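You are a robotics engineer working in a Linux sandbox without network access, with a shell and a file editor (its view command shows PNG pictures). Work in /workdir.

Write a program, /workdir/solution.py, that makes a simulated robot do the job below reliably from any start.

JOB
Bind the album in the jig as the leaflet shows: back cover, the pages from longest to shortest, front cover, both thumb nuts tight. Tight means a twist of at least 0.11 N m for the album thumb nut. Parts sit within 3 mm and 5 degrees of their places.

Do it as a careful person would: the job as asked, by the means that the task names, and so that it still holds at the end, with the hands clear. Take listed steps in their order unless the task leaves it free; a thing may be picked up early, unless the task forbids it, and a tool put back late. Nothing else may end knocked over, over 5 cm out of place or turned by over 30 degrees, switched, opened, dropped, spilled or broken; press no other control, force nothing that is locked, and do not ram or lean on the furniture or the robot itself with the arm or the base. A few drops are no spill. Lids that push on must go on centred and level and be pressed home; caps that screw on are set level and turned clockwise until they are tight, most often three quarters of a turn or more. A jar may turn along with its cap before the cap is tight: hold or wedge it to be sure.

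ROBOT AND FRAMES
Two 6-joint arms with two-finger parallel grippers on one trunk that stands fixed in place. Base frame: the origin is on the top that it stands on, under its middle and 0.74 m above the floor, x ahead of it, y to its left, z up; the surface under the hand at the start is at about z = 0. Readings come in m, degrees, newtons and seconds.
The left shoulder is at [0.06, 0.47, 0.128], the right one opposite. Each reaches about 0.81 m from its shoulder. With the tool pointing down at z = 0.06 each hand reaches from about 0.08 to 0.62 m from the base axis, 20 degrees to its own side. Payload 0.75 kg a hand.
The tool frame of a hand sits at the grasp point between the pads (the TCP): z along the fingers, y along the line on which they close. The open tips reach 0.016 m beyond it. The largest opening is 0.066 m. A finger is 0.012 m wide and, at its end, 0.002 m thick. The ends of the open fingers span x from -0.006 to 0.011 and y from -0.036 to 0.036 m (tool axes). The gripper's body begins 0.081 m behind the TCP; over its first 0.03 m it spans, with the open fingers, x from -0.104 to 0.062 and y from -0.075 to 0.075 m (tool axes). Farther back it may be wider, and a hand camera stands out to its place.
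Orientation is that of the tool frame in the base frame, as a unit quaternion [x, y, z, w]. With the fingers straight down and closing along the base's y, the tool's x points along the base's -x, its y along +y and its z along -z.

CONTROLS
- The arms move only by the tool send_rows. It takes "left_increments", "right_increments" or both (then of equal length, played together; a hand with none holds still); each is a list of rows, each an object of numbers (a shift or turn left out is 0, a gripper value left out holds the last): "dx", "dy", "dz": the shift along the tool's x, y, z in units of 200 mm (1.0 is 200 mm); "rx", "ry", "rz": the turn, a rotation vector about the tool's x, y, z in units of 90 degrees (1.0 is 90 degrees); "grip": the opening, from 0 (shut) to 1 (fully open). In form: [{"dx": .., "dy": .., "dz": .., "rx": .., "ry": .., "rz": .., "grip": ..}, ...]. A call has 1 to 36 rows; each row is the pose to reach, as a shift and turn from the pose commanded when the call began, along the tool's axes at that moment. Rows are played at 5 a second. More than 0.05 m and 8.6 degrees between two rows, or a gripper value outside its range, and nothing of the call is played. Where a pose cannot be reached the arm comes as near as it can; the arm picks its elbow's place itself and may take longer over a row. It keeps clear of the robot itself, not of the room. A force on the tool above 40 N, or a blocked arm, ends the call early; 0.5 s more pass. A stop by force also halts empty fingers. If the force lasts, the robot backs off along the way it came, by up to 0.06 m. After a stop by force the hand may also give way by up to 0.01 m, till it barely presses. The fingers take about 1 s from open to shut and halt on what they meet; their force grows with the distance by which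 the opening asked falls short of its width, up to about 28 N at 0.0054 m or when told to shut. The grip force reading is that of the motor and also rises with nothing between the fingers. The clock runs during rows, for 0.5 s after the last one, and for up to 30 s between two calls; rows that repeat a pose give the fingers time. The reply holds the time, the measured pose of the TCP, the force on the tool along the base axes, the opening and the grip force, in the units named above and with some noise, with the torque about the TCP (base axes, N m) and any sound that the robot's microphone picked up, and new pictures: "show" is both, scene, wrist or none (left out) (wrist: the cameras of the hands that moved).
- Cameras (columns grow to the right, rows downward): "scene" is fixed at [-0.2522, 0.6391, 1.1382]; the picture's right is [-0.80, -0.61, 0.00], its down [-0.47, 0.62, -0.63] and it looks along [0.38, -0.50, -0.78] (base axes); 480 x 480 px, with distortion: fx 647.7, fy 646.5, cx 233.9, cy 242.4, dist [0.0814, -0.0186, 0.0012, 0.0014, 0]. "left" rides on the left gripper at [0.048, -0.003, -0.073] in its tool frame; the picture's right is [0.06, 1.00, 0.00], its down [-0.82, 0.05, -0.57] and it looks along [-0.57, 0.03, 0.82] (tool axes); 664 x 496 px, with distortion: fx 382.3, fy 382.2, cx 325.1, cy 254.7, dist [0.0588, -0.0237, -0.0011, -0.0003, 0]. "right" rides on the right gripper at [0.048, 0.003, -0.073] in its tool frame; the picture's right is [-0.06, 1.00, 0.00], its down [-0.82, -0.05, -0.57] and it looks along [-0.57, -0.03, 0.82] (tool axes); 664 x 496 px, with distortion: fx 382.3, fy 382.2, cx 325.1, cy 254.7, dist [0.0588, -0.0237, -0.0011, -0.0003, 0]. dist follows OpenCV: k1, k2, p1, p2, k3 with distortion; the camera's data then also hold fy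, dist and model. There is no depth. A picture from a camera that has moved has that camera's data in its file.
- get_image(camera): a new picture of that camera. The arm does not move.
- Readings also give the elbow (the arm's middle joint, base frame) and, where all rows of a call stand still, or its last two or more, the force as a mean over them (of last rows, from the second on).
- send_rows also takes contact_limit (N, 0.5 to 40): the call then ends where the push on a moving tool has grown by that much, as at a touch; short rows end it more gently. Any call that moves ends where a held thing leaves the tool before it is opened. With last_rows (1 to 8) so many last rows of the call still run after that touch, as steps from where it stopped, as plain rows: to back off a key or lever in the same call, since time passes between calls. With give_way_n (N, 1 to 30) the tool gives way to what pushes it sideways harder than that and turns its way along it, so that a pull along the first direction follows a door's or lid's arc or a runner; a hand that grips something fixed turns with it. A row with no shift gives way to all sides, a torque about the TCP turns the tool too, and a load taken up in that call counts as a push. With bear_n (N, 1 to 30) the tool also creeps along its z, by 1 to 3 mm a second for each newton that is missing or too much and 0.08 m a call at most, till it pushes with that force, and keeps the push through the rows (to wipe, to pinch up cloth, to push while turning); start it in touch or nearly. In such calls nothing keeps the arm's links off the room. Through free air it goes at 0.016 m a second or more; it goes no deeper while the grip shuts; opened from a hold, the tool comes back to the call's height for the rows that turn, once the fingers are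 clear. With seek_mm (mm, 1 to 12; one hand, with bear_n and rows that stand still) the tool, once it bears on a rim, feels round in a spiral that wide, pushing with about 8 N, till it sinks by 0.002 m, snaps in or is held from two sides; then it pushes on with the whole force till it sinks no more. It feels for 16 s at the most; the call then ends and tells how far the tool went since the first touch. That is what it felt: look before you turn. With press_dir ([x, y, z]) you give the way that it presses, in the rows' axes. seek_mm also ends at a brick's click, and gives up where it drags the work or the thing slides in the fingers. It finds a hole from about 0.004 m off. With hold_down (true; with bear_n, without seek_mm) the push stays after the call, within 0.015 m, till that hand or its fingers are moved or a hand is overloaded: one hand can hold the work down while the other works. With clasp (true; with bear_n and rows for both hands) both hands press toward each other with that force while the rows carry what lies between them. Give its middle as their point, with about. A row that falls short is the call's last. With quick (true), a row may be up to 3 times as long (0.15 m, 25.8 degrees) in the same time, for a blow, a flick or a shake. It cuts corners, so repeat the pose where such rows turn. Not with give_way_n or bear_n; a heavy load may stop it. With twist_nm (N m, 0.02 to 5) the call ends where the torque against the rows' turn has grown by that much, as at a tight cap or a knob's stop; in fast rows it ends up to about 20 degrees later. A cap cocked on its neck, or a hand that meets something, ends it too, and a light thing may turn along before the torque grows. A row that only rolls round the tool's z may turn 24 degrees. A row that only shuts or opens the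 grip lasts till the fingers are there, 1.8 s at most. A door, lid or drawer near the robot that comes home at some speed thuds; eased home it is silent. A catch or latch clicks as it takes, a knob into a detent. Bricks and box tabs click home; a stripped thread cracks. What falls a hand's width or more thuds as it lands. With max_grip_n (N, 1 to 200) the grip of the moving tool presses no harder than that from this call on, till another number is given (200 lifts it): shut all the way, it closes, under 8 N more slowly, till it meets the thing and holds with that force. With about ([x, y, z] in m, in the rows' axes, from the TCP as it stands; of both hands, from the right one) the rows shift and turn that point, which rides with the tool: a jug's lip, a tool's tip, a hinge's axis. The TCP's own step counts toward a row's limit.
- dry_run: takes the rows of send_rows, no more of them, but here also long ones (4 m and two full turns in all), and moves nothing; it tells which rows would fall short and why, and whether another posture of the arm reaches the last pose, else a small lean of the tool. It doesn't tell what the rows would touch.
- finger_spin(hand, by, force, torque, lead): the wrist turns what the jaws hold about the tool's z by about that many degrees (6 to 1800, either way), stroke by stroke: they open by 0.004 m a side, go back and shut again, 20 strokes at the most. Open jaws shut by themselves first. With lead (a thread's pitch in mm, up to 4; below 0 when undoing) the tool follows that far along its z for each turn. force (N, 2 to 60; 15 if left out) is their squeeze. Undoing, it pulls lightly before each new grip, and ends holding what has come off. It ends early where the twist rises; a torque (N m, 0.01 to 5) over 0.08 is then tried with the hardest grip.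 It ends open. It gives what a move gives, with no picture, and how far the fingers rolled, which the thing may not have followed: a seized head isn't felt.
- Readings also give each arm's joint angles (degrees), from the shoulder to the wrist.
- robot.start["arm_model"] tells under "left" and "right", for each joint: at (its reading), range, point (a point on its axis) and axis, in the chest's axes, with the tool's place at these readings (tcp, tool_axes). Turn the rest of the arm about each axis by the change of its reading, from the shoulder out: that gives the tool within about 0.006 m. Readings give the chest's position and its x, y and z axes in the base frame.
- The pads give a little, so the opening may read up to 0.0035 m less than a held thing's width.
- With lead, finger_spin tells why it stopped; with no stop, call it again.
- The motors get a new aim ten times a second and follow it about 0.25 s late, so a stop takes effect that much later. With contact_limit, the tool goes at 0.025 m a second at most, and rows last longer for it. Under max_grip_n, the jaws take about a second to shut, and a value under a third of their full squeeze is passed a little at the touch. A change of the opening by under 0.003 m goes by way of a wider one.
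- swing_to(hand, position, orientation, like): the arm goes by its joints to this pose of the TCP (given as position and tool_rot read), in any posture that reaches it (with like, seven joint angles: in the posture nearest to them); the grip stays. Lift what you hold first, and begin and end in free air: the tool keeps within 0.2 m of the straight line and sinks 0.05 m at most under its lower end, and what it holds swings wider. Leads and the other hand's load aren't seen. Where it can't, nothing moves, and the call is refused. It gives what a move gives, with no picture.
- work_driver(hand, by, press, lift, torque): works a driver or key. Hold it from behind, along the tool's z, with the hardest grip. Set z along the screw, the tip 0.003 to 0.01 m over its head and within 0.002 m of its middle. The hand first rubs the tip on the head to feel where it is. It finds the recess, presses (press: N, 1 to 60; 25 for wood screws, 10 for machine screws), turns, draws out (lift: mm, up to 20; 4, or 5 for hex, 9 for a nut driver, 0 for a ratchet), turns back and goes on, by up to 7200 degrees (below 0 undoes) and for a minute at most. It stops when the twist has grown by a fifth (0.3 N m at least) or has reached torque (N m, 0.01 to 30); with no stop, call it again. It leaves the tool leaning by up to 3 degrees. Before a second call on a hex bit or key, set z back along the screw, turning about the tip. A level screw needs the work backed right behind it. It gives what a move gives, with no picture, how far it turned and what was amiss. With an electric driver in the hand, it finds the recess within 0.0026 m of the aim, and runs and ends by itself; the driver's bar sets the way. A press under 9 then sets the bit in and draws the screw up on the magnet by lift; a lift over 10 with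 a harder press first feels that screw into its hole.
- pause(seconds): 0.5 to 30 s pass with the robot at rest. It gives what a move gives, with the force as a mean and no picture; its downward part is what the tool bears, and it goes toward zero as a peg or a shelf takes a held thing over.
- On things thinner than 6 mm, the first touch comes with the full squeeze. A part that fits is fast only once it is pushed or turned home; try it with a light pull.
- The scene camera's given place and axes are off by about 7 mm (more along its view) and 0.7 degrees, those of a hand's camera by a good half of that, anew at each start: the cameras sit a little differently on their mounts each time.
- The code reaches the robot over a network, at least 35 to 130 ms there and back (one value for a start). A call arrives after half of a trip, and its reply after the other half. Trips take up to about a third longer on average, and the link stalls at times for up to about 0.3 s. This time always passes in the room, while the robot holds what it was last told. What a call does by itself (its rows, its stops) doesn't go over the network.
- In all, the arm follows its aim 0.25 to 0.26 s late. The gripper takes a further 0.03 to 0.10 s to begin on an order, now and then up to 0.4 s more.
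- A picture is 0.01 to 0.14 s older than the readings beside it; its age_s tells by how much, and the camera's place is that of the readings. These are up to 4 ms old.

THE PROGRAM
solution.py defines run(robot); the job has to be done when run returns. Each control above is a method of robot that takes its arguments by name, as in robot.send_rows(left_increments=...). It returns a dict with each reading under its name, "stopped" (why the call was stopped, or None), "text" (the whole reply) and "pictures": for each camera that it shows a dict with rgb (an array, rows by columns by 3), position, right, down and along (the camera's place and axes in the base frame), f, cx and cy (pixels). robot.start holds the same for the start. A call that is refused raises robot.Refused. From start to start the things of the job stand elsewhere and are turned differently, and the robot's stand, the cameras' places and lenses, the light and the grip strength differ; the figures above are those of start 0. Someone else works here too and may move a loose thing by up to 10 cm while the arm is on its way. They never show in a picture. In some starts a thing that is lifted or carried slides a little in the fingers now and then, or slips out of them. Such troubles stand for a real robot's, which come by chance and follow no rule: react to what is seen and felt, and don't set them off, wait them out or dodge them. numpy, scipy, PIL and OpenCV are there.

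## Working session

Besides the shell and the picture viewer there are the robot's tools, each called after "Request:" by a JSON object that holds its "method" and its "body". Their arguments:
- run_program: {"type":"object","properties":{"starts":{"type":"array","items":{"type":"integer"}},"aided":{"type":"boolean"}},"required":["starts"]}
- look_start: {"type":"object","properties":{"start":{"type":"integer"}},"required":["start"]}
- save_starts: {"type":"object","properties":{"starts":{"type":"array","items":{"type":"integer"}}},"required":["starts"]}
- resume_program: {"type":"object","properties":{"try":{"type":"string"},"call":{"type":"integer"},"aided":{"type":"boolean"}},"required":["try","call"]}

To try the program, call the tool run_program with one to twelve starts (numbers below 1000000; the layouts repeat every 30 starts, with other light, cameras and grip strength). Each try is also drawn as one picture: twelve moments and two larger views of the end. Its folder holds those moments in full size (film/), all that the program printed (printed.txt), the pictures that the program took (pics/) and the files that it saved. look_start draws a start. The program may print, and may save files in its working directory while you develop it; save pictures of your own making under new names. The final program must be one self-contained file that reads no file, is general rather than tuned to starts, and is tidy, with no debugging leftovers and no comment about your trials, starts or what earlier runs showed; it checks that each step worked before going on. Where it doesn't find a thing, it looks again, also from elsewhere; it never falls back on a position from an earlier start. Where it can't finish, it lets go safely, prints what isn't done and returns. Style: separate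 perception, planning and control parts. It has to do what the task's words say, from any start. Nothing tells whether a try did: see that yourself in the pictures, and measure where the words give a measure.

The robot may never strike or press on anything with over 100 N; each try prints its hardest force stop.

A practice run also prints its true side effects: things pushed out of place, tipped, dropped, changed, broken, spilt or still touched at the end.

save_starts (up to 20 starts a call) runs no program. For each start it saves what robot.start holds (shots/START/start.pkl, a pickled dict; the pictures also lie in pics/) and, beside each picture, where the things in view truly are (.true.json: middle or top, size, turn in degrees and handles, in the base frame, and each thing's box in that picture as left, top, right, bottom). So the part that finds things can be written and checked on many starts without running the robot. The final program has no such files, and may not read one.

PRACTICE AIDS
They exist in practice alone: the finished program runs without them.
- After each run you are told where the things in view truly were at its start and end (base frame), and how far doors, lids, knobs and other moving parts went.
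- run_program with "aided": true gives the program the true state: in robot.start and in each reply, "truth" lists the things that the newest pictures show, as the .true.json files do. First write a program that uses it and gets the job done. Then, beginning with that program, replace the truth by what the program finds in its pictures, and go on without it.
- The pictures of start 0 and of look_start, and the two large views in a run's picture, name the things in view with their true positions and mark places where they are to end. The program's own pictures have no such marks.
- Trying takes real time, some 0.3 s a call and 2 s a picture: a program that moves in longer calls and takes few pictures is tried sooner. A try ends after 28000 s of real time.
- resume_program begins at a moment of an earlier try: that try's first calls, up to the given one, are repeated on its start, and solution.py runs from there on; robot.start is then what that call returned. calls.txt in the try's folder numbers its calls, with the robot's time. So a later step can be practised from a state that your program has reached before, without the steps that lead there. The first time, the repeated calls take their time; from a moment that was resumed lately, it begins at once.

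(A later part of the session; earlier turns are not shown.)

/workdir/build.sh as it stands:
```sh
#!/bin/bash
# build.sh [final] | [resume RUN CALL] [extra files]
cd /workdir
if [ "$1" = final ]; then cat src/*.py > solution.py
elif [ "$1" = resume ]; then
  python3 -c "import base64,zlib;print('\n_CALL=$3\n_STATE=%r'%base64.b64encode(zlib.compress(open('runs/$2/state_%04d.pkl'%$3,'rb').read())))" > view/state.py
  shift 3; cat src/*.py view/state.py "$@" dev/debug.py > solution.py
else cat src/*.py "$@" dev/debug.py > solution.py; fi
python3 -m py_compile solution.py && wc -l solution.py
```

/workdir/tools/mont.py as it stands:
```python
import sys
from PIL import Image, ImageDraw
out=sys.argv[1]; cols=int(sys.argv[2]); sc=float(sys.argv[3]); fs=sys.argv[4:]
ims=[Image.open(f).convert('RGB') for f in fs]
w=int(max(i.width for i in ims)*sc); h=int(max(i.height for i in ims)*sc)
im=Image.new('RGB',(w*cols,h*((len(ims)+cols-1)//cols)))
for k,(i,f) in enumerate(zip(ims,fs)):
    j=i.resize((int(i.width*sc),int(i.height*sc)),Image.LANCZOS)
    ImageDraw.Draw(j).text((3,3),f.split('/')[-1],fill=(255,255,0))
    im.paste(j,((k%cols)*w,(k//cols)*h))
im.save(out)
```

View /workdir/view/m1.png

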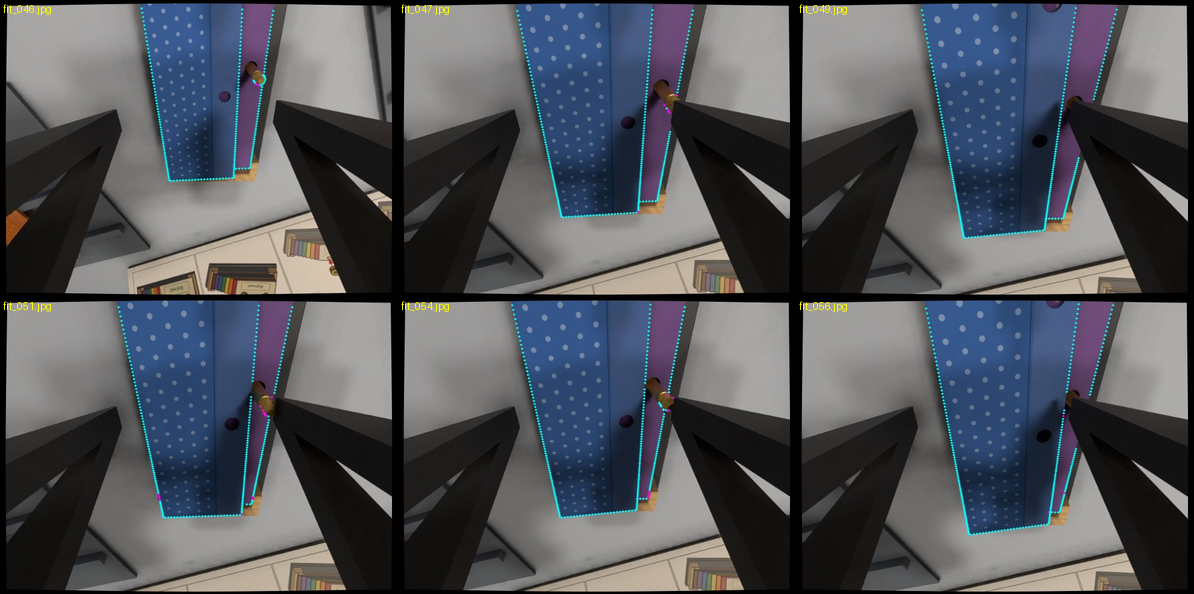

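```bash
cd /workdir; ./build.sh; rm -rf view/src_v6; cp -r src view/src_v6
```

```text
1958 solution.py
```

Request:
{"method": "run_program", "body": {"starts": [79,115,87,88,89,90,91,92,93,94,95,96]}}

```text
start 79: the program ran to its end; ended at 1081 s after 758 calls; force stops 0; side effects: none; picture: runs/039_start79/film.png
truly, at the start (base frame, m): binding jig middle [0.285, -0.08, 0.013], turned -90.0 degrees; album back cover middle [0.31, 0.097, 0.034], turned -6.0 degrees; album page middle [0.324, -0.398, 0.018], turned -4.0 degrees; album page middle [0.334, -0.246, 0.018], turned -4.0 degrees; album page middle [0.335, 0.323, 0.018], turned -6.0 degrees; album page middle [0.319, -0.473, 0.018], turned -4.0 degrees; album page middle [0.329, -0.322, 0.018], turned -4.0 degrees; album page middle [0.318, 0.172, 0.018], turned -6.0 degrees; album front cover middle [0.326, 0.248, 0.018], turned -6.0 degrees; album thumb nut middle [0.193, 0.148, 0.013], turned -96.0 degrees; album thumb nut middle [0.21, -0.276, 0.013], turned -94.0 degrees; first album board middle [0.297, 0.213, 0.008], turned -96.0 degrees; album leaflet middle [0.567, -0.065, 0.133], turned -87.0 degrees; second album board middle [0.302, -0.358, 0.008], turned -94.0 degrees
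truly, at the end (base frame, m): binding jig middle [0.285, -0.08, 0.013], turned -90.0 degrees; album back cover middle [0.284, -0.081, 0.04], turned -90.0 degrees; album page middle [0.284, -0.078, 0.028], turned -90.0 degrees; album page middle [0.285, -0.073, 0.031], turned -90.0 degrees; album page middle [0.284, -0.068, 0.034], turned -90.0 degrees; album page middle [0.284, -0.063, 0.037], turned -90.0 degrees; album page middle [0.285, -0.058, 0.04], turned -90.0 degrees; album page middle [0.284, -0.053, 0.043], turned -89.0 degrees; album front cover middle [0.284, -0.048, 0.046], turned -89.0 degrees; album thumb nut middle [0.303, -0.017, 0.055], turned -124.0 degrees; album thumb nut middle [0.303, -0.077, 0.055], turned -112.0 degrees; second album board middle [0.302, -0.358, 0.008], turned -94.0 degrees; first album board middle [0.297, 0.213, 0.008], turned -96.0 degrees

start 115: the program ran to its end; ended at 1102 s after 751 calls; force stops 0; side effects: none; picture: runs/039_start115/film.png
truly, at the start (base frame, m): binding jig middle [0.285, -0.03, 0.013], turned -90.0 degrees; album back cover middle [0.311, 0.129, 0.034], turned 2.0 degrees; album page middle [0.314, -0.355, 0.018], turned 9.0 degrees; album page middle [0.29, -0.205, 0.018], turned 9.0 degrees; album page middle [0.304, 0.357, 0.018], turned 2.0 degrees; album page middle [0.326, -0.43, 0.018], turned 9.0 degrees; album page middle [0.302, -0.28, 0.018], turned 9.0 degrees; album page middle [0.309, 0.205, 0.018], turned 2.0 degrees; album front cover middle [0.306, 0.281, 0.018], turned 2.0 degrees; album thumb nut middle [0.199, 0.183, 0.013], turned -71.0 degrees; album thumb nut middle [0.175, -0.262, 0.013], turned -81.0 degrees; album leaflet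 middle [0.571, -0.036, 0.133], turned -90.0 degrees; first album board middle [0.282, 0.243, 0.008], turned -88.0 degrees; second album board middle [0.283, -0.322, 0.008], turned -81.0 degrees
truly, at the end (base frame, m): binding jig middle [0.285, -0.03, 0.013], turned -90.0 degrees; album back cover middle [0.285, -0.03, 0.04], turned -90.0 degrees; album page middle [0.285, -0.027, 0.028], turned -90.0 degrees; album page middle [0.286, -0.021, 0.031], turned -90.0 degrees; album page middle [0.286, -0.016, 0.034], turned -90.0 degrees; album page middle [0.285, -0.011, 0.037], turned -90.0 degrees; album page middle [0.286, -0.006, 0.04], turned -90.0 degrees; album page middle [0.286, -0.001, 0.043], turned -90.0 degrees; album front cover middle [0.286, 0.004, 0.046], turned -90.0 degrees; album thumb nut middle [0.305, 0.034, 0.055], turned -97.0 degrees; album thumb nut middle [0.304, -0.026, 0.055], turned -101.0 degrees; second album board middle [0.283, -0.322, 0.008], turned -81.0 degrees; first album board middle [0.282, 0.243, 0.008], turned -88.0 degrees
the second thumb nut lies another way than it seemed
the second thumb nut lies another way than it seemed
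the second thumb nut lies another way than it seemed
the second thumb nut lies another way than it seemed

start 87: the program ran to its end; ended at 1132 s after 775 calls; force stops 0; side effects: none; picture: runs/039_start87/film.png
truly, at the start (base frame, m): binding jig middle [0.285, -0.03, 0.013], turned -90.0 degrees; album back cover middle [0.299, 0.147, 0.034], turned -6.0 degrees; album page middle [0.331, -0.37, 0.018], turned -4.0 degrees; album page middle [0.342, -0.218, 0.018], turned -4.0 degrees; album page middle [0.322, 0.373, 0.018], turned -6.0 degrees; album page middle [0.325, -0.445, 0.018], turned -4.0 degrees; album page middle [0.336, -0.294, 0.018], turned -4.0 degrees; album page middle [0.307, 0.222, 0.018], turned -6.0 degrees; album front cover middle [0.315, 0.298, 0.018], turned -6.0 degrees; album thumb nut middle [0.182, 0.197, 0.013], turned -96.0 degrees; album thumb nut middle [0.232, -0.261, 0.013], turned -15.0 degrees; second album board middle [0.309, -0.33, 0.008], turned -94.0 degrees; first album board middle [0.286, 0.263, 0.008], turned -96.0 degrees; album leaflet middle [0.575, -0.014, 0.133], turned -93.0 degrees
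truly, at the end (base frame, m): binding jig middle [0.285, -0.03, 0.013], turned -90.0 degrees; album back cover middle [0.285, -0.03, 0.04], turned -90.0 degrees; album page middle [0.285, -0.025, 0.028], turned -91.0 degrees; album page middle [0.285, -0.02, 0.031], turned -91.0 degrees; album page middle [0.285, -0.015, 0.034], turned -91.0 degrees; album page middle [0.285, -0.01, 0.037], turned -91.0 degrees; album page middle [0.285, -0.005, 0.04], turned -91.0 degrees; album page middle [0.285, 0.0, 0.043], turned -91.0 degrees; album front cover middle [0.285, 0.005, 0.046], turned -92.0 degrees; album thumb nut middle [0.304, 0.034, 0.055], turned -121.0 degrees; album thumb nut middle [0.304, -0.026, 0.055], turned -40.0 degrees; second album board middle [0.308, -0.33, 0.008], turned -94.0 degrees; first album board middle [0.286, 0.263, 0.008], turned -96.0 degrees
the back cover is not seen in the fingers
the second thumb nut is not seen where it was

start 88: the program ran to its end; ended at 1053 s after 715 calls; force stops 0; side effects: none; picture: runs/039_start88/film.png
truly, at the start (base frame, m): binding jig middle [0.335, -0.03, 0.013], turned -90.0 degrees; album back cover middle [0.386, 0.133, 0.034], turned -2.0 degrees; album page middle [0.358, -0.345, 0.018], turned -1.0 degrees; album page middle [0.361, -0.193, 0.018], turned -1.0 degrees; album page middle [0.392, 0.361, 0.018], turned -2.0 degrees; album page middle [0.356, -0.421, 0.018], turned -1.0 degrees; album page middle [0.359, -0.269, 0.018], turned -1.0 degrees; album page middle [0.388, 0.209, 0.018], turned -2.0 degrees; album front cover middle [0.39, 0.285, 0.018], turned -2.0 degrees; album thumb nut middle [0.248, 0.189, 0.013], turned 28.0 degrees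; album thumb nut middle [0.238, -0.229, 0.013], turned -91.0 degrees; second album board middle [0.333, -0.307, 0.008], turned -91.0 degrees; first album board middle [0.364, 0.248, 0.008], turned -92.0 degrees; album leaflet middle [0.62, -0.031, 0.133], turned -87.0 degrees
truly, at the end (base frame, m): binding jig middle [0.335, -0.03, 0.013], turned -90.0 degrees; album back cover middle [0.335, -0.03, 0.04], turned -90.0 degrees; album page middle [0.335, -0.025, 0.028], turned -90.0 degrees; album page middle [0.335, -0.021, 0.031], turned -90.0 degrees; album page middle [0.335, -0.016, 0.034], turned -90.0 degrees; album page middle [0.336, -0.011, 0.037], turned -90.0 degrees; album page middle [0.335, -0.006, 0.04], turned -90.0 degrees; album page middle [0.336, 0.0, 0.043], turned -90.0 degrees; album front cover middle [0.335, 0.005, 0.046], turned -91.0 degrees; album thumb nut middle [0.355, 0.034, 0.055], turned 1.0 degrees; album thumb nut middle [0.354, -0.026, 0.055], turned -112.0 degrees; second album board middle [0.333, -0.307, 0.008], turned -91.0 degrees; first album board middle [0.364, 0.248, 0.008], turned -92.0 degrees

start 89: the program ran to its end; ended at 962 s after 685 calls; force stops 0; side effects: none; picture: runs/039_start89/film.png
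truly, at the start (base frame, m): binding jig middle [0.232, -0.043, 0.013], turned -27.0 degrees; album back cover middle [0.28, 0.101, 0.034], turned 2.0 degrees; album page middle [0.289, -0.4, 0.018], turned -6.0 degrees; album page middle [0.306, -0.249, 0.018], turned -6.0 degrees; album page middle [0.27, 0.329, 0.018], turned 2.0 degrees; album page middle [0.28, -0.476, 0.018], turned -6.0 degrees; album page middle [0.297, -0.324, 0.018], turned -6.0 degrees; album page middle [0.277, 0.177, 0.018], turned 2.0 degrees; album front cover middle [0.273, 0.253, 0.018], turned 2.0 degrees; album thumb nut middle [0.157, 0.134, 0.013], turned -88.0 degrees; album thumb nut middle [0.18, -0.273, 0.013], turned -96.0 degrees; album leaflet middle [0.527, -0.071, 0.133], turned -90.0 degrees; first album board middle [0.25, 0.214, 0.008], turned -88.0 degrees; second album board middle [0.268, -0.359, 0.008], turned -96.0 degrees
truly, at the end (base frame, m): binding jig middle [0.232, -0.043, 0.013], turned -27.0 degrees; album back cover middle [0.232, -0.043, 0.04], turned -28.0 degrees; album page middle [0.227, -0.042, 0.028], turned -28.0 degrees; album page middle [0.223, -0.04, 0.031], turned -28.0 degrees; album page middle [0.221, -0.037, 0.034], turned -27.0 degrees; album page middle [0.215, -0.035, 0.037], turned -27.0 degrees; album page middle [0.211, -0.033, 0.04], turned -28.0 degrees; album page middle [0.206, -0.031, 0.043], turned -28.0 degrees; album front cover middle [0.201, -0.028, 0.046], turned -29.0 degrees; album thumb nut middle [0.184, 0.003, 0.055], turned -113.0 degrees; album thumb nut middle [0.237, -0.025, 0.055], turned -99.0 degrees; second album board middle [0.268, -0.359, 0.008], turned -96.0 degrees; first album board middle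 [0.25, 0.214, 0.008], turned -88.0 degrees

start 90: the program ran to its end; ended at 1046 s after 744 calls; force stops 0; side effects: none; picture: runs/039_start90/film.png
truly, at the start (base frame, m): binding jig middle [0.299, -0.035, 0.013], turned 132.0 degrees; album back cover middle [0.321, 0.14, 0.034], turned -1.0 degrees; album page middle [0.318, -0.347, 0.018], turned 2.0 degrees; album page middle [0.313, -0.195, 0.018], turned 2.0 degrees; album page middle [0.323, 0.368, 0.018], turned -1.0 degrees; album page middle [0.321, -0.423, 0.018], turned 2.0 degrees; album page middle [0.316, -0.271, 0.018], turned 2.0 degrees; album page middle [0.322, 0.216, 0.018], turned -1.0 degrees; album front cover middle [0.322, 0.292, 0.018], turned -1.0 degrees; album thumb nut middle [0.199, 0.179, 0.013], turned -91.0 degrees; album thumb nut middle [0.192, -0.237, 0.013], turned -88.0 degrees; first album board middle [0.297, 0.254, 0.008], turned -91.0 degrees; album leaflet middle [0.564, -0.035, 0.133], turned -90.0 degrees; second album board middle [0.292, -0.31, 0.008], turned -88.0 degrees
truly, at the end (base frame, m): binding jig middle [0.299, -0.035, 0.013], turned 132.0 degrees; album back cover middle [0.299, -0.035, 0.04], turned -48.0 degrees; album page middle [0.297, -0.032, 0.028], turned -48.0 degrees; album page middle [0.293, -0.028, 0.031], turned -48.0 degrees; album page middle [0.289, -0.024, 0.034], turned -48.0 degrees; album page middle [0.283, -0.016, 0.04], turned -48.0 degrees; album front cover middle [0.276, -0.009, 0.046], turned -49.0 degrees; album thumb nut middle [0.271, 0.025, 0.055], turned -122.0 degrees; album thumb nut middle [0.311, -0.019, 0.055], turned -113.0 degrees; second album board middle [0.292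, -0.31, 0.008], turned -88.0 degrees; first album board middle [0.297, 0.254, 0.008], turned -91.0 degrees
the front cover is caught; lifting it again

start 91: the program ran to its end; ended at 1070 s after 766 calls; force stops 0; side effects: none; picture: runs/039_start91/film.png
truly, at the start (base frame, m): binding jig middle [0.285, -0.08, 0.013], turned -90.0 degrees; album back cover middle [0.314, 0.1, 0.034], turned 2.0 degrees; album page middle [0.323, -0.42, 0.018], turned -10.0 degrees; album page middle [0.349, -0.271, 0.018], turned -10.0 degrees; album page middle [0.307, 0.328, 0.018], turned 2.0 degrees; album page middle [0.31, -0.495, 0.018], turned -10.0 degrees; album page middle [0.336, -0.345, 0.018], turned -10.0 degrees; album page middle [0.311, 0.176, 0.018], turned 2.0 degrees; album front cover middle [0.309, 0.252, 0.018], turned 2.0 degrees; album thumb nut middle [0.191, 0.135, 0.013], turned -88.0 degrees; album thumb nut middle [0.223, -0.287, 0.013], turned -100.0 degrees; second album board middle [0.305, -0.379, 0.008], turned -100.0 degrees; first album board middle [0.285, 0.213, 0.008], turned -88.0 degrees; album leaflet middle [0.569, -0.062, 0.133], turned -92.0 degrees
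truly, at the end (base frame, m): binding jig middle [0.285, -0.08, 0.013], turned -90.0 degrees; album back cover middle [0.285, -0.081, 0.04], turned -90.0 degrees; album page middle [0.285, -0.077, 0.028], turned -91.0 degrees; album page middle [0.285, -0.072, 0.031], turned -90.0 degrees; album page middle [0.285, -0.066, 0.034], turned -90.0 degrees; album page middle [0.286, -0.062, 0.037], turned -90.0 degrees; album page middle [0.285, -0.057, 0.04], turned -90.0 degrees; album page middle [0.285, -0.053, 0.043], turned -90.0 degrees; album front cover middle [0.286, -0.048, 0.046], turned -90.0 degrees; album thumb nut middle [0.305, -0.017, 0.055], turned -114.0 degrees; album thumb nut middle [0.304, -0.077, 0.055], turned -102.0 degrees; second album board middle [0.305, -0.379, 0.008], turned -100.0 degrees; first album board middle [0.285, 0.213, 0.008], turned -88.0 degrees
the front cover is caught; lifting it again

start 92: the program ran to its end; ended at 1130 s after 755 calls; force stops 0; side effects: none; picture: runs/039_start92/film.png
truly, at the start (base frame, m): binding jig middle [0.335, 0.07, 0.013], turned -90.0 degrees; album back cover middle [0.355, 0.242, 0.034], turned -3.0 degrees; album page middle [0.376, -0.266, 0.018], turned -4.0 degrees; album page middle [0.385, -0.115, 0.018], turned -4.0 degrees; album page middle [0.368, 0.47, 0.018], turned -3.0 degrees; album page middle [0.371, -0.342, 0.018], turned -4.0 degrees; album page middle [0.38, -0.19, 0.018], turned -4.0 degrees; album page middle [0.359, 0.318, 0.018], turned -3.0 degrees; album front cover middle [0.364, 0.394, 0.018], turned -3.0 degrees; album thumb nut middle [0.235, 0.287, 0.013], turned -93.0 degrees; album thumb nut middle [0.261, -0.145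, 0.013], turned -94.0 degrees; second album board middle [0.353, -0.227, 0.008], turned -94.0 degrees; first album board middle [0.336, 0.358, 0.008], turned -93.0 degrees; album leaflet middle [0.627, 0.057, 0.133], turned -92.0 degrees
truly, at the end (base frame, m): binding jig middle [0.335, 0.07, 0.013], turned -90.0 degrees; album back cover middle [0.335, 0.07, 0.04], turned -90.0 degrees; album page middle [0.335, 0.074, 0.028], turned -90.0 degrees; album page middle [0.334, 0.079, 0.031], turned -90.0 degrees; album page middle [0.336, 0.085, 0.034], turned -90.0 degrees; album page middle [0.336, 0.09, 0.037], turned -90.0 degrees; album page middle [0.335, 0.094, 0.04], turned -90.0 degrees; album page middle [0.334, 0.099, 0.043], turned -91.0 degrees; album front cover middle [0.335, 0.105, 0.046], turned -91.0 degrees; album thumb nut middle [0.355, 0.134, 0.055], turned -141.0 degrees; album thumb nut middle [0.354, 0.074, 0.055], turned -125.0 degrees; first album board middle [0.336, 0.358, 0.008], turned -93.0 degrees; second album board middle [0.353, -0.227, 0.008], turned -94.0 degrees
the yellow page is not seen where it was
the second thumb nut has moved

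start 93: the program ran to its end; ended at 1002 s after 722 calls; force stops 0; side effects: none; picture: runs/039_start93/film.png
truly, at the start (base frame, m): binding jig middle [0.266, 0.134, 0.013], turned 0.0 degrees; album back cover middle [0.329, 0.25, 0.034], turned 0.0 degrees; album page middle [0.315, -0.241, 0.018], turned -3.0 degrees; album page middle [0.323, -0.089, 0.018], turned -3.0 degrees; album page middle [0.327, 0.478, 0.018], turned 0.0 degrees; album page middle [0.311, -0.317, 0.018], turned -3.0 degrees; album page middle [0.319, -0.165, 0.018], turned -3.0 degrees; album page middle [0.328, 0.326, 0.018], turned 0.0 degrees; album front cover middle [0.327, 0.402, 0.018], turned 0.0 degrees; album thumb nut middle [0.206, 0.287, 0.013], turned -90.0 degrees; album thumb nut middle [0.199, -0.121, 0.013], turned -93.0 degrees; second album board middle [0.292, -0.202, 0.008], turned -93.0 degrees; album leaflet middle [0.581, 0.08, 0.133], turned -89.0 degrees; first album board middle [0.303, 0.363, 0.008], turned -90.0 degrees
truly, at the end (base frame, m): binding jig middle [0.266, 0.134, 0.013], turned 0.0 degrees; album back cover middle [0.267, 0.134, 0.04], turned 0.0 degrees; album page middle [0.262, 0.134, 0.028], turned 0.0 degrees; album page middle [0.257, 0.134, 0.031], turned 1.0 degrees; album page middle [0.252, 0.134, 0.034], turned 0.0 degrees; album page middle [0.247, 0.134, 0.037], turned 1.0 degrees; album page middle [0.242, 0.134, 0.04], turned 1.0 degrees; album page middle [0.238, 0.134, 0.043], turned 0.0 degrees; album front cover middle [0.232, 0.134, 0.046], turned -1.0 degrees; album thumb nut middle [0.263, 0.153, 0.055], turned -124.0 degrees; album thumb nut middle [0.203, 0.154, 0.055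], turned -102.0 degrees; first album board middle [0.303, 0.363, 0.008], turned -90.0 degrees; second album board middle [0.292, -0.202, 0.008], turned -93.0 degrees

start 94: the program ran to its end; ended at 1004 s after 703 calls; force stops 0; side effects: none; picture: runs/039_start94/film.png
truly, at the start (base frame, m): binding jig middle [0.235, 0.02, 0.013], turned -90.0 degrees; album back cover middle [0.303, 0.198, 0.034], turned 9.0 degrees; album page middle [0.287, -0.319, 0.018], turned 5.0 degrees; album page middle [0.275, -0.168, 0.018], turned 5.0 degrees; album page middle [0.269, 0.423, 0.018], turned 9.0 degrees; album page middle [0.293, -0.395, 0.018], turned 5.0 degrees; album page middle [0.281, -0.244, 0.018], turned 5.0 degrees; album page middle [0.292, 0.273, 0.018], turned 9.0 degrees; album front cover middle [0.281, 0.348, 0.018], turned 9.0 degrees; album thumb nut middle [0.177, 0.217, 0.013], turned -81.0 degrees; album thumb nut middle [0.156, -0.216, 0.013], turned -85.0 degrees; album leaflet middle [0.533, 0.038, 0.133], turned -89.0 degrees; first album board middle [0.262, 0.307, 0.008], turned -81.0 degrees; second album board middle [0.259, -0.283, 0.008], turned -85.0 degrees
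truly, at the end (base frame, m): binding jig middle [0.235, 0.02, 0.013], turned -90.0 degrees; album back cover middle [0.235, 0.02, 0.04], turned -90.0 degrees; album page middle [0.235, 0.024, 0.028], turned -91.0 degrees; album page middle [0.235, 0.03, 0.031], turned -91.0 degrees; album page middle [0.235, 0.035, 0.034], turned -91.0 degrees; album page middle [0.235, 0.04, 0.037], turned -91.0 degrees; album page middle [0.235, 0.045, 0.04], turned -90.0 degrees; album page middle [0.236, 0.05, 0.043], turned -91.0 degrees; album front cover middle [0.236, 0.055, 0.046], turned -91.0 degrees; album thumb nut middle [0.255, 0.084, 0.055], turned -109.0 degrees; album thumb nut middle [0.254, 0.024, 0.055], turned -123.0 degrees; first album board middle [0.262, 0.307, 0.008], turned -81.0 degrees; second album board middle [0.259, -0.284, 0.008], turned -85.0 degrees

start 95: the program ran to its end; ended at 1089 s after 734 calls; force stops 0; side effects: none; picture: runs/039_start95/film.png
truly, at the start (base frame, m): binding jig middle [0.285, -0.03, 0.013], turned -90.0 degrees; album back cover middle [0.339, 0.148, 0.034], turned 5.0 degrees; album page middle [0.306, -0.366, 0.018], turned -12.0 degrees; album page middle [0.338, -0.217, 0.018], turned -12.0 degrees; album page middle [0.32, 0.375, 0.018], turned 5.0 degrees; album page middle [0.291, -0.44, 0.018], turned -12.0 degrees; album page middle [0.322, -0.291, 0.018], turned -12.0 degrees; album page middle [0.333, 0.224, 0.018], turned 5.0 degrees; album front cover middle [0.326, 0.299, 0.018], turned 5.0 degrees; album thumb nut middle [0.214, 0.175, 0.013], turned -85.0 degrees; album thumb nut middle [0.21, -0.229, 0.013], turned -102.0 degrees; second album board middle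 [0.29, -0.323, 0.008], turned -102.0 degrees; first album board middle [0.304, 0.259, 0.008], turned -85.0 degrees; album leaflet middle [0.583, -0.024, 0.133], turned -90.0 degrees
truly, at the end (base frame, m): binding jig middle [0.285, -0.03, 0.013], turned -90.0 degrees; album back cover middle [0.285, -0.03, 0.04], turned -90.0 degrees; album page middle [0.284, -0.025, 0.028], turned -90.0 degrees; album page middle [0.284, -0.022, 0.031], turned -91.0 degrees; album page middle [0.286, -0.017, 0.034], turned -91.0 degrees; album page middle [0.285, -0.011, 0.037], turned -91.0 degrees; album page middle [0.285, -0.006, 0.04], turned -91.0 degrees; album page middle [0.285, 0.0, 0.043], turned -90.0 degrees; album front cover middle [0.285, 0.005, 0.046], turned -90.0 degrees; album thumb nut middle [0.304, 0.034, 0.055], turned -110.0 degrees; album thumb nut middle [0.304, -0.026, 0.055], turned -128.0 degrees; second album board middle [0.29, -0.323, 0.008], turned -102.0 degrees; first album board middle [0.304, 0.259, 0.008], turned -85.0 degrees

start 96: the program ran to its end; ended at 1142 s after 745 calls; force stops 0; side effects: none; picture: runs/039_start96/film.png
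truly, at the start (base frame, m): binding jig middle [0.285, -0.08, 0.013], turned -90.0 degrees; album back cover middle [0.343, 0.091, 0.034], turned -1.0 degrees; album page middle [0.335, -0.394, 0.018], turned 5.0 degrees; album page middle [0.321, -0.242, 0.018], turned 5.0 degrees; album page middle [0.349, 0.319, 0.018], turned -1.0 degrees; album page middle [0.342, -0.469, 0.018], turned 5.0 degrees; album page middle [0.328, -0.318, 0.018], turned 5.0 degrees; album page middle [0.345, 0.167, 0.018], turned -1.0 degrees; album front cover middle [0.347, 0.243, 0.018], turned -1.0 degrees; album thumb nut middle [0.222, 0.132, 0.013], turned -91.0 degrees; second album board middle [0.307, -0.358, 0.008], turned -85.0 degrees; first album board middle [0.321, 0.205, 0.008], turned -91.0 degrees; album leaflet middle [0.566, -0.081, 0.133], turned -90.0 degrees
truly, at the end (base frame, m): binding jig middle [0.285, -0.08, 0.013], turned -90.0 degrees; album back cover middle [0.285, -0.08, 0.04], turned -90.0 degrees; album page middle [0.286, -0.076, 0.028], turned -90.0 degrees; album page middle [0.285, -0.071, 0.031], turned -90.0 degrees; album page middle [0.286, -0.066, 0.034], turned -90.0 degrees; album page middle [0.285, -0.061, 0.037], turned -90.0 degrees; album page middle [0.285, -0.055, 0.04], turned -90.0 degrees; album page middle [0.286, -0.051, 0.043], turned -91.0 degrees; album front cover middle [0.286, -0.045, 0.046], turned -90.0 degrees; album thumb nut middle [0.304, -0.016, 0.055], turned -107.0 degrees; album thumb nut middle [0.304, -0.076, 0.055], turned -105.0 degrees; second album board middle [0.307, -0.358, 0.008], turned -85.0 degrees; first album board middle [0.321, 0.205, 0.008], turned -91.0 degrees
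```

```bash
cd /workdir; cat tools/nuts.sh; grep -nE "STEP second|PRINT|PICK second|find second" runs/039_start115/log.txt | cut -c1-220 | tail -30
```

```text
#!/bin/bash
# compact view of the nut stage
grep "STEP\|PRINT\|on post\|follow\|truth\|Error" $1/log.txt | python3 -c "
import sys,re
buf=[]
for l in sys.stdin:
    m=re.search(r'follow (\d+) q6 (\S+) twist (\S+) None \[(.*?)\] F \[(.*?)\] gap (\S+)',l)
    if m:
        z=float(m[4].split()[2]); buf.append('%.0f:%.2f'%(float(m[2]),float(m[3]))+('(z%.0f F%.0f)'%(z,float(m[5].split(',')[2])) if int(m[1])>3 else '')); continue
    if buf: print('      ',' '.join(buf)); buf=[]
    print(re.sub(' +',' ',l.strip())[:200])
if buf: print('      ',' '.join(buf))
"
26:[ 67.7 c32 p10]   find second thumb nut pic 1 False
27:[ 67.7 c32 p10]   find second thumb nut pic 2 False
28:[ 67.7 c32 p10]   find second thumb nut pic 3 [196.46 182.34   7.43   0.     0.  ]
805:[803.6 c551 p93] STEP second thumb nut
814:[816.7 c555 p94] PICK second thumb nut left [195.91 184.1    5.69  -0.14   0.02] grip [ -0.   0. -21.   0.   0.   0.] cost 0.0 lean 0
823:[825.1 c561 p96] PRINT the second thumb nut lies another way than it seemed
826:[831.5 c563 p96] PICK second thumb nut right [195.52 191.4   16.14  90.39  86.16] grip [  11.63   -0.    -16.15   76.07   -0.   -163.14] cost 4.2 lean 0
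828:[839.6 c566 p97] PRINT the second thumb nut lies another way than it seemed
829:[839.6 c566 p97] STEP second thumb nut
838:[853.2 c570 p98] PICK second thumb nut left [196.41 184.15   5.73  -2.37   0.01] grip [ -0.   0. -21.   0.   0.   0.] cost 0.0 lean 0
847:[861.4 c576 p100] PRINT the second thumb nut lies another way than it seemed
848:[861.4 c576 p100] PICK second thumb nut left [190.25 188.91  16.38 136.63  88.9 ] grip [  11.63   -0.    -16.15   76.07   -0.   -163.14] cost 4.9 lean 0
851:[875.5 c581 p101] PRINT the second thumb nut lies another way than it seemed
852:[875.5 c581 p101] STEP second thumb nut
860:[887.5 c585 p102] PICK second thumb nut left [195.25 184.73   6.13   1.02   0.01] grip [ -0.   0. -21.   0.   0.   0.] cost 0.0 lean 0
919:[937.8 c630 p109] STEP second thumb nut
```

```bash
cd /workdir; for s in 79 115 87 88 89 90 91 92 93 94 95 96; do echo == $s; grep -E "PRINT" runs/039_start$s/log.txt | cut -c1-150; done; tools/nuts.sh runs/039_start87 | cut -c1-170 | tail -50
```

```text
== 79
== 115
[825.1 c561 p96] PRINT the second thumb nut lies another way than it seemed
[839.6 c566 p97] PRINT the second thumb nut lies another way than it seemed
[861.4 c576 p100] PRINT the second thumb nut lies another way than it seemed
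[875.5 c581 p101] PRINT the second thumb nut lies another way than it seemed
== 87
[139.6 c62 p16] PRINT the back cover is not seen in the fingers
[906.0 c613 p102] PRINT the second thumb nut is not seen where it was
== 88
== 89
== 90
[550.8 c373 p73] PRINT the front cover is caught; lifting it again
== 91
[584.2 c381 p73] PRINT the front cover is caught; lifting it again
== 92
[466.9 c286 p57] PRINT the yellow page is not seen where it was
[915.0 c597 p104] PRINT the second thumb nut has moved
== 93
== 94
== 95
== 96
[346.2 c208 p41] STEP green page
[407.1 c253 p49] STEP yellow page
[484.2 c302 p57] STEP orange page
[548.2 c345 p65] STEP red page
[606.7 c387 p73] STEP front cover
[658.5 c430 p81] STEP first thumb nut
[719.0 c475 p89] STEP first thumb nut
       -105:0.06 -55:0.05 -5:0.06 45:0.09 96:0.05 -154:-0.02(z98 F1)
[737.8 c485 p90] on post [306.3 -27.53 53.09 60.75 0. ] height 5.4 in hand [ 0.35 0.57 45.24] off post [ 0.35 0.22 -4.11]
[744.1 c491 p91] on post [306.48 -27.55 53.48 55.1 0.01] height 5.8 in hand [-0.41 -0.79 21.82] off post [ 0.57 -0.23 -3.72]
       155:0.10(z75 F-2) 156:0.12 -153:-0.08(z75 F0)
[756.6 c498 p92] on post [305.34 -28.88 52.37 58.06 0.01] height 4.7 in hand [-1.62 1.03 22.7 ] off post [-0.34 -1.42 -4.83]
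[766.7 c507 p93] on post [305.34 -28.78 52.49 61.44 0.01] height 4.8 in hand [ 0.91 -0.14 21.7 ] off post [-0.16 -1.2 -4.71]
       156:0.11(z72 F3) 156:0.08 -154:-0.05(z73 F0)
[779.4 c514 p94] on post [305.93 -28.83 51.42 59.91 0.01] height 3.7 in hand [ 1.98 -0.09 21.29] off post [ 0.47 -1.17 -5.77]
       156:0.07(z72 F4) 156:0.07 -153:-0.04(z71 F1)
[791.8 c521 p95] on post [305.68 -28.09 50.66 53.28 0.01] height 3.0 in hand [-0.32 -0.44 20.7 ] off post [ 0.29 -0.49 -6.52]
       156:0.08(z70 F3) 157:0.08 -152:-0.05(z70 F0)
[804.1 c528 p96] on post [306.04 -28.58 49.93 48.57 0. ] height 2.2 in hand [ 1.69 0.91 19.86] off post [ 0.63 -0.95 -7.24]
[811.2 c534 p97] on post [306.25 -28.65 49.74 43.14 0.01] height 2.0 in hand [ 0.36 -0.62 22.78] off post [ 0.8 -0.99 -7.43]
       147:0.13(z70 F-0) 162:0.06 162:0.08 -153:-0.06(z70 F-2)
[824.2 c542 p98] on post [305.28 -28.65 48.91 45.6 0.01] height 1.2 in hand [ 0.3 -0.88 21.1 ] off post [-0.11 -0.95 -8.26]
       -149:0.06 -134:0.07 -119:0.03 -104:0.04 -89:0.09 -74:0.07 -59:0.00 -44:0.06 -29:0.05 -14:0.09 1:0.05 16:0.06 31:0.05 46:0.08 61:0.06 76:0.13 91:0.07 106:0.09 121:0
[851.2 c570 p99] on post [305.54 -28.6 48.4 42.68 0.01] height 0.7 in hand [-0.79 0.26 21.57] off post [ 0.19 -0.87 -8.77]
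       -138:0.09 -123:0.09 -108:0.06 -93:0.12 -78:0.08 -63:0.05 -48:0.10 -33:0.09 -18:0.14 -3:0.09 12:0.08 27:0.07 42:0.12 57:0.04 72:0.11 87:0.10 102:0.09 117:0.09 132:0
[877.9 c597 p100] on post [305.76 -28.68 47.39 43.16 0. ] height -0.3 in hand [ 0.55 0.44 21.5 ] off post [ 0.42 -0.95 -9.78]
       -138:0.25 -123:0.20 -108:0.45 -108:0.33
[889.0 c606 p100] STEP second thumb nut
[906.0 c613 p102] PRINT the second thumb nut is not seen where it was
[910.4 c616 p103] STEP second thumb nut
[966.7 c661 p111] STEP second thumb nut
       105:0.10 55:0.08 6:0.08 -44:0.07 -94:0.08 154:-0.09(z100 F-1)
[985.4 c671 p112] on post [306.37 32.42 53.22 -61.03 0. ] height 5.5 in hand [-0.42 1.93 47.1 ] off post [-0.55 0.21 -3.97]
[994.1 c679 p113] on post [306.53 32.27 53.57 -61.88 0. ] height 5.9 in hand [ 1.32 -1.39 20.94] off post [-0.32 0.07 -3.62]
       -154:0.13(z73 F-0) -155:0.13 154:-0.05(z74 F-1)
[1006.6 c686 p114] on post [306.67 32.45 52.6 -59.92 0. ] height 4.9 in hand [ 0.68 -0.88 21.56] off post [-0.15 0.21 -4.59]
       -155:0.12(z73 F2) -155:0.14 153:-0.04(z74 F-0)
[1019.1 c693 p115] on post [306. 32.74 51.6 -57.28 0. ] height 3.9 in hand [ 0.18 0.2 22.09] off post [-0.72 0.45 -5.58]
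       -155:0.13(z73 F5) -156:0.14 153:-0.04(z73 F-1)
[1032.0 c700 p116] on post [306.84 32.22 51.02 -61.17 0. ] height 3.3 in hand [ 0.88 -0.83 21.88] off post [ 0.1 -0.06 -6.15]
       -156:0.12(z72 F3) -156:0.17 153:-0.11(z71 F2)
[1044.8 c707 p117] on post [306.23 32.18 50.22 -66.38 0. ] height 2.5 in hand [-1.18 0.56 20.52] off post [-0.47 -0.12 -6.95]
       -156:0.10(z69 F7) -156:0.13 152:-0.09(z68 F-1)
[1057.3 c714 p118] on post [306.82 31.38 49.4 -72.4 0.01] height 1.7 in hand [ 0.67 0.46 18.25] off post [ 0.09 -0.88 -7.76]
[1066.7 c722 p119] on post [307.04 31.6 49.35 -67.43 0. ] height 1.7 in hand [ 1.31 -0.37 21.44] off post [ 0.27 -0.6 -7.81]
       -7:0.10(z69 F2) -22:0.14 -37:0.12 -52:0.13 -67:0.14 -82:0.14 -97:0.12 -112:0.11 -127:0.13 -142:0.11 -157:0.13 -157:0.13 155:-0.05(z71 F-1)
[1086.9 c739 p120] on post [306.67 32.41 48.37 -67.09 0. ] height 0.7 in hand [ 0.5 -0.47 22.83] off post [-0.08 0.19 -8.79]
       141:0.14 125:0.08 110:0.08 95:0.11 80:0.08 65:0.11 50:0.12 35:0.16 21:0.14 6:0.10 -9:0.12 -24:0.14 -39:0.12 -54:0.13 -69:0.08 -84:0.11 -99:0.14 -114:0.10 -130:0.09
[1113.4 c766 p121] on post [306.68 32.34 47.83 -67.02 0. ] height 0.1 in hand [ 0.02 -0.56 23.3 ] off post [-0.07 0.1 -9.34]
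       140:0.31 126:0.35 125:0.28
```

```bash
cd /workdir; sed -n 814,852p runs/039_start115/log.txt | cut -c1-220; python3 tools/mont.py view/m1.png 3 0.6 runs/039_start115/pics/*09[5-9]*.png 2>&1 | tail -1; ls runs/039_start115/pics | head -5; ls runs/039_start115/fit_09*
```

```text
[816.7 c555 p94] PICK second thumb nut left [195.91 184.1    5.69  -0.14   0.02] grip [ -0.   0. -21.   0.   0.   0.] cost 0.0 lean 0
[819.8 c556 p94]   move l to [195.91 184.1   96.8  115.4    0.  ] err [-0.35 -1.41  2.1  -0.51 -0.04  0.05] F [3.8, -6.6, -1.0]
[820.9 c558 p95]   posts [ 0.62 -0.47 -0.04  0.45]
[820.9 c558 p95]     fit front cover 0.99 76/78 d [-1.25 -0.35  1.41  0.64 -0.44 -0.22] sd [1.34 0.77 0.85 0.48 0.49 0.54]
[820.9 c558 p95]     fit first thumb nut 0.94 15/20 d [ 0.04  0.21  1.03  0.46  0.38 -0.01] sd [0.25 2.9  1.31 0.97 0.95 3.  ]
[820.9 c558 p95]     fit second thumb nut 0.83 81/40 d [ 0.26 -0.55  0.81  0.06  0.04 -0.1 ] sd [0.25 0.3  0.63 0.83 0.8  2.99]
[820.9 c558 p95]     fit post 0.93 14/14 d [ 0.65  0.65  0.02 -0.01  0.    0.  ] sd [0.22 0.17 0.1  0.1  0.1  0.1 ]
[820.9 c558 p95]   noticed [('front cover', array([284.45,   6.57,  44.71, -89.78,   0.01]))] misfits [3.04 0.97]
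[824.1 c559 p95]   move l to [196.23 183.49  55.15 115.41   0.  ] err [-1.27 -1.22 -0.49 -0.05 -0.4   0.7 ] F [0.4, -1.0, 3.4]
[825.1 c561 p96] PRINT the second thumb nut lies another way than it seemed
[828.4 c562 p96]   move l to [194.98 182.48  96.8  114.71   0.26] err [ 0.51  0.21 -1.2  -0.09  0.07 -0.18] F [-0.7, -1.1, -4.1]
[831.5 c563 p96]   move l to [280. 470. 200. 180.   0.] err [-3.64 -0.72 -6.24  1.57  0.63  0.07] F [-4.7, -1.8, -3.6]
[831.5 c563 p96] PICK second thumb nut right [195.52 191.4   16.14  90.39  86.16] grip [  11.63   -0.    -16.15   76.07   -0.   -163.14] cost 4.2 lean 0
[838.5 c564 p96]   move r to [198.79 116.59  97.77 -87.5   40.  ] err [ 0.07  0.1  -2.02  0.33  0.53 -0.17] F [-3.0, -7.9, 0.0]
[839.6 c566 p97] PRINT the second thumb nut lies another way than it seemed
[839.6 c566 p97] STEP second thumb nut
[848.0 c567 p97]   move r to [ 280. -470.  200.  180.    0.] err [-5.63  3.   -3.6  -1.33  0.46  0.09] F [-2.7, 1.8, -3.2]
[852.1 c568 p97]   move l to [300.65  15.1  115.   119.22   0.  ] err [-2.22 -3.15  4.3  -0.65 -0.77 -0.64] F [-1.3, 4.4, 0.7]
[853.2 c570 p98]   posts [ 0.33 -1.12 -0.04  0.45]
[853.2 c570 p98]     fit front cover 0.96 91/95 d [ 0.04  0.08 -0.18  0.11  0.08  0.09] sd [0.09 0.04 0.19 0.58 0.27 0.11]
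[853.2 c570 p98]     fit first thumb nut 0.95 98/42 d [ 0.83  0.57  0.21  0.75  0.56 -0.01] sd [0.16 0.48 0.59 0.61 0.62 2.99]
[853.2 c570 p98]     fit post 0.75 12/16 d [-0.28 -0.64 -0.01  0.01 -0.    0.  ] sd [0.07 0.11 0.1  0.1  0.1  0.1 ]
[853.2 c570 p98]   noticed [('front cover', array([284.48,   6.49,  44.69, -89.71,   0.  ]))] misfits [0.51 2.43]
[853.2 c570 p98]   album [284.47   6.47  44.55 -89.69   0.15]
[853.2 c570 p98] PICK second thumb nut left [196.41 184.15   5.73  -2.37   0.01] grip [ -0.   0. -21.   0.   0.   0.] cost 0.0 lean 0
[856.4 c571 p98]   move l to [196.41 184.15  96.8  115.49   0.  ] err [ 2.42  0.91  0.75 -0.49 -0.23  0.11] F [3.6, -6.0, 0.3]
[857.4 c573 p99]   posts [ 0.33 -1.12 -0.04  0.45]
[857.4 c573 p99]     fit front cover 1.00 74/77 d [-0.35 -0.07  0.76  1.05 -0.08  0.02] sd [1.31 0.75 0.91 0.56 0.5  0.48]
[857.4 c573 p99]     fit first thumb nut 0.88 14/16 d [ 1.51 -0.27  0.87  0.3  -0.34 -0.01] sd [0.25 2.97 1.31 0.98 0.93 3.  ]
[857.4 c573 p99]     fit second thumb nut 0.71 67/40 d [-0.2  -0.45  0.99  0.19  0.11 -0.07] sd [0.26 0.32 0.73 0.84 0.82 2.98]
[857.4 c573 p99]     fit post 0.93 14/13 d [ 1.07  1.16  0.05 -0.01  0.01  0.  ] sd [0.22 0.16 0.1  0.1  0.1  0.1 ]
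[857.4 c573 p99]   noticed [('front cover', array([284.48,   6.54,  44.71, -89.73,   0.01]))] misfits [3.14 0.95]
[860.4 c574 p99]   move l to [196.34 183.62  55.17 115.43   0.  ] err [ 0.63  0.62  0.6  -0.1  -0.05  0.31] F [0.7, 0.5, 2.3]
[861.4 c576 p100] PRINT the second thumb nut lies another way than it seemed
[861.4 c576 p100] PICK second thumb nut left [190.25 188.91  16.38 136.63  88.9 ] grip [  11.63   -0.    -16.15   76.07   -0.   -163.14] cost 4.9 lean 0
[864.9 c577 p100]   move l to [196.87 184.34  96.8  115.12   0.11] err [-1.23 -2.81  0.18  0.02  0.26  0.22] F [0.5, 0.8, -4.1]
[874.5 c579 p100]   move l to [244.24 137.03  98.01 -43.86  40.  ] err [ 0.06 -2.22  2.77  0.    0.45  0.18] F [-4.7, 7.4, -0.5]
[875.5 c581 p101] PRINT the second thumb nut lies another way than it seemed
[875.5 c581 p101] STEP second thumb nut
000_left.json
000_left.png
000_right.json
000_right.png
000_scene.json
runs/039_start115/fit_090.jpg
runs/039_start115/fit_091.jpg
runs/039_start115/fit_092.jpg
runs/039_start115/fit_093.jpg
runs/039_start115/fit_094.jpg
runs/039_start115/fit_095.jpg
runs/039_start115/fit_098.jpg
runs/039_start115/fit_099.jpg
```

```bash
cd /workdir; cat tools/lib.py; ls view/*.py
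```

```text
import os; os.environ['OMP_NUM_THREADS']=os.environ['OPENBLAS_NUM_THREADS']='1'
import glob,pickle,json,time
for _f in sorted(glob.glob('/workdir/src/*.py')): exec(compile(open(_f).read(),_f,'exec'))
np.set_printoptions(linewidth=200,suppress=True,precision=2)
def reading(r,h): return pose(Rotation.from_quat(r[h+'_tool_rot']).as_matrix(),r[h+'_position'])
def campose(p): return pose(Rotation.from_matrix(np.array([p['right'],p['down'],p['along']]).T).as_matrix(),p['position'])
PAL=np.array([(110,110,110),(255,240,200),(110,60,30),(220,170,100),(140,50,180),(40,80,220),(30,160,60),(255,220,0),(255,120,0),(220,20,20),(0,0,0)],np.uint8)
def labimg(v): return PAL[v.labels]
def save(name,ims,cols,sc=1):
    h=max(i.shape[0] for i in ims);w=max(i.shape[1] for i in ims);o=np.zeros((h*((len(ims)+cols-1)//cols),w*cols,3),np.uint8)
    for k,i in enumerate(ims): o[k//cols*h:k//cols*h+i.shape[0],k%cols*w:k%cols*w+i.shape[1]]=i
    cv2.imwrite(name,cv2.resize(o,None,fx=sc,fy=sc,interpolation=cv2.INTER_AREA)[...,::-1])
def overlay(v,items,im=None):
    im=np.ascontiguousarray(v.rgb.astype(np.uint8)) if im is None else im
    for th,at,oth in items:
        P,px,n,m,sl=outline(v,th,at,oth)
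        if not len(P): continue
        o,ok=find_edges(v,px,n,m,3);o/=sl
        for a,k,e in zip(px,ok,o): cv2.circle(im,tuple((a*16).round().astype(int)),20,(0,255,255) if k and abs(e)<1.5 else (255,0,255),-1,cv2.LINE_AA,4)
        if th.holes:
            for a in find_rims(v,th,at,oth,2)[1]: cv2.circle(im,tuple((a*16).round().astype(int)),14,(255,255,255),-1,cv2.LINE_AA,4)
    return im
import sys, types
class _Un(pickle.Unpickler):
    def find_class(s, m, n): return globals()[n] if m == 'sol' else super().find_class(m, n)
class Run:
    def __init__(s, tag):
        s.R = glob.glob('/workdir/runs/%s*' % tag)[0]
        s.D = pickle.load(open(s.R + '/dbg.pkl', 'rb'))
        fs = sorted(glob.glob(s.R + '/pics/*.png'), key=lambda f: int(f.split('/')[-1].split('_')[0]))
        s.files = fs[-s.D['pics']:]
        s.states = sorted(glob.glob(s.R + '/state_*.pkl'))
    def state(s, k=-1): return _Un(open(s.states[k], 'rb')).load()
    def view(s, n):
        f = s.files[n - 1]; j = json.load(open(f[:-3] + 'json')); j['rgb'] = cv2.imread(f)[..., ::-1].copy(); j.setdefault('f', j.get('fx'))
        v = View(j); _, v.side, v.q, v.gap, v.wh, v.mount = [x for x in s.D['shots'] if x[0] == n][0]; v.sort_materials(v.wh, inv(v.mount), v.gap); return v
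    def shot(s, n, b=None):
        v = s.view(n); b = b or s.state(); return Shot(b.models[v.side], v.q, v)
def crop(im, c, r, sc):
    im = np.pad(im, ((r, r), (r, r), (0, 0))); x, y = int(c[0]), int(c[1])
    return cv2.resize(im[y:y + 2 * r, x:x + 2 * r], None, fx=sc, fy=sc, interpolation=cv2.INTER_CUBIC)
view/e1.py
view/e2.py
view/e3.py
view/e4.py
view/state.py
view/t1.py
view/t2.py
view/t3.py
view/t4.py
view/t5.py
view/t6.py
view/t7.py
view/t8.py
view/t9.py
view/u1.py
view/u2.py
view/u3.py
view/u4.py
view/u5.py
view/u6.py
view/u7.py
view/u8.py
```

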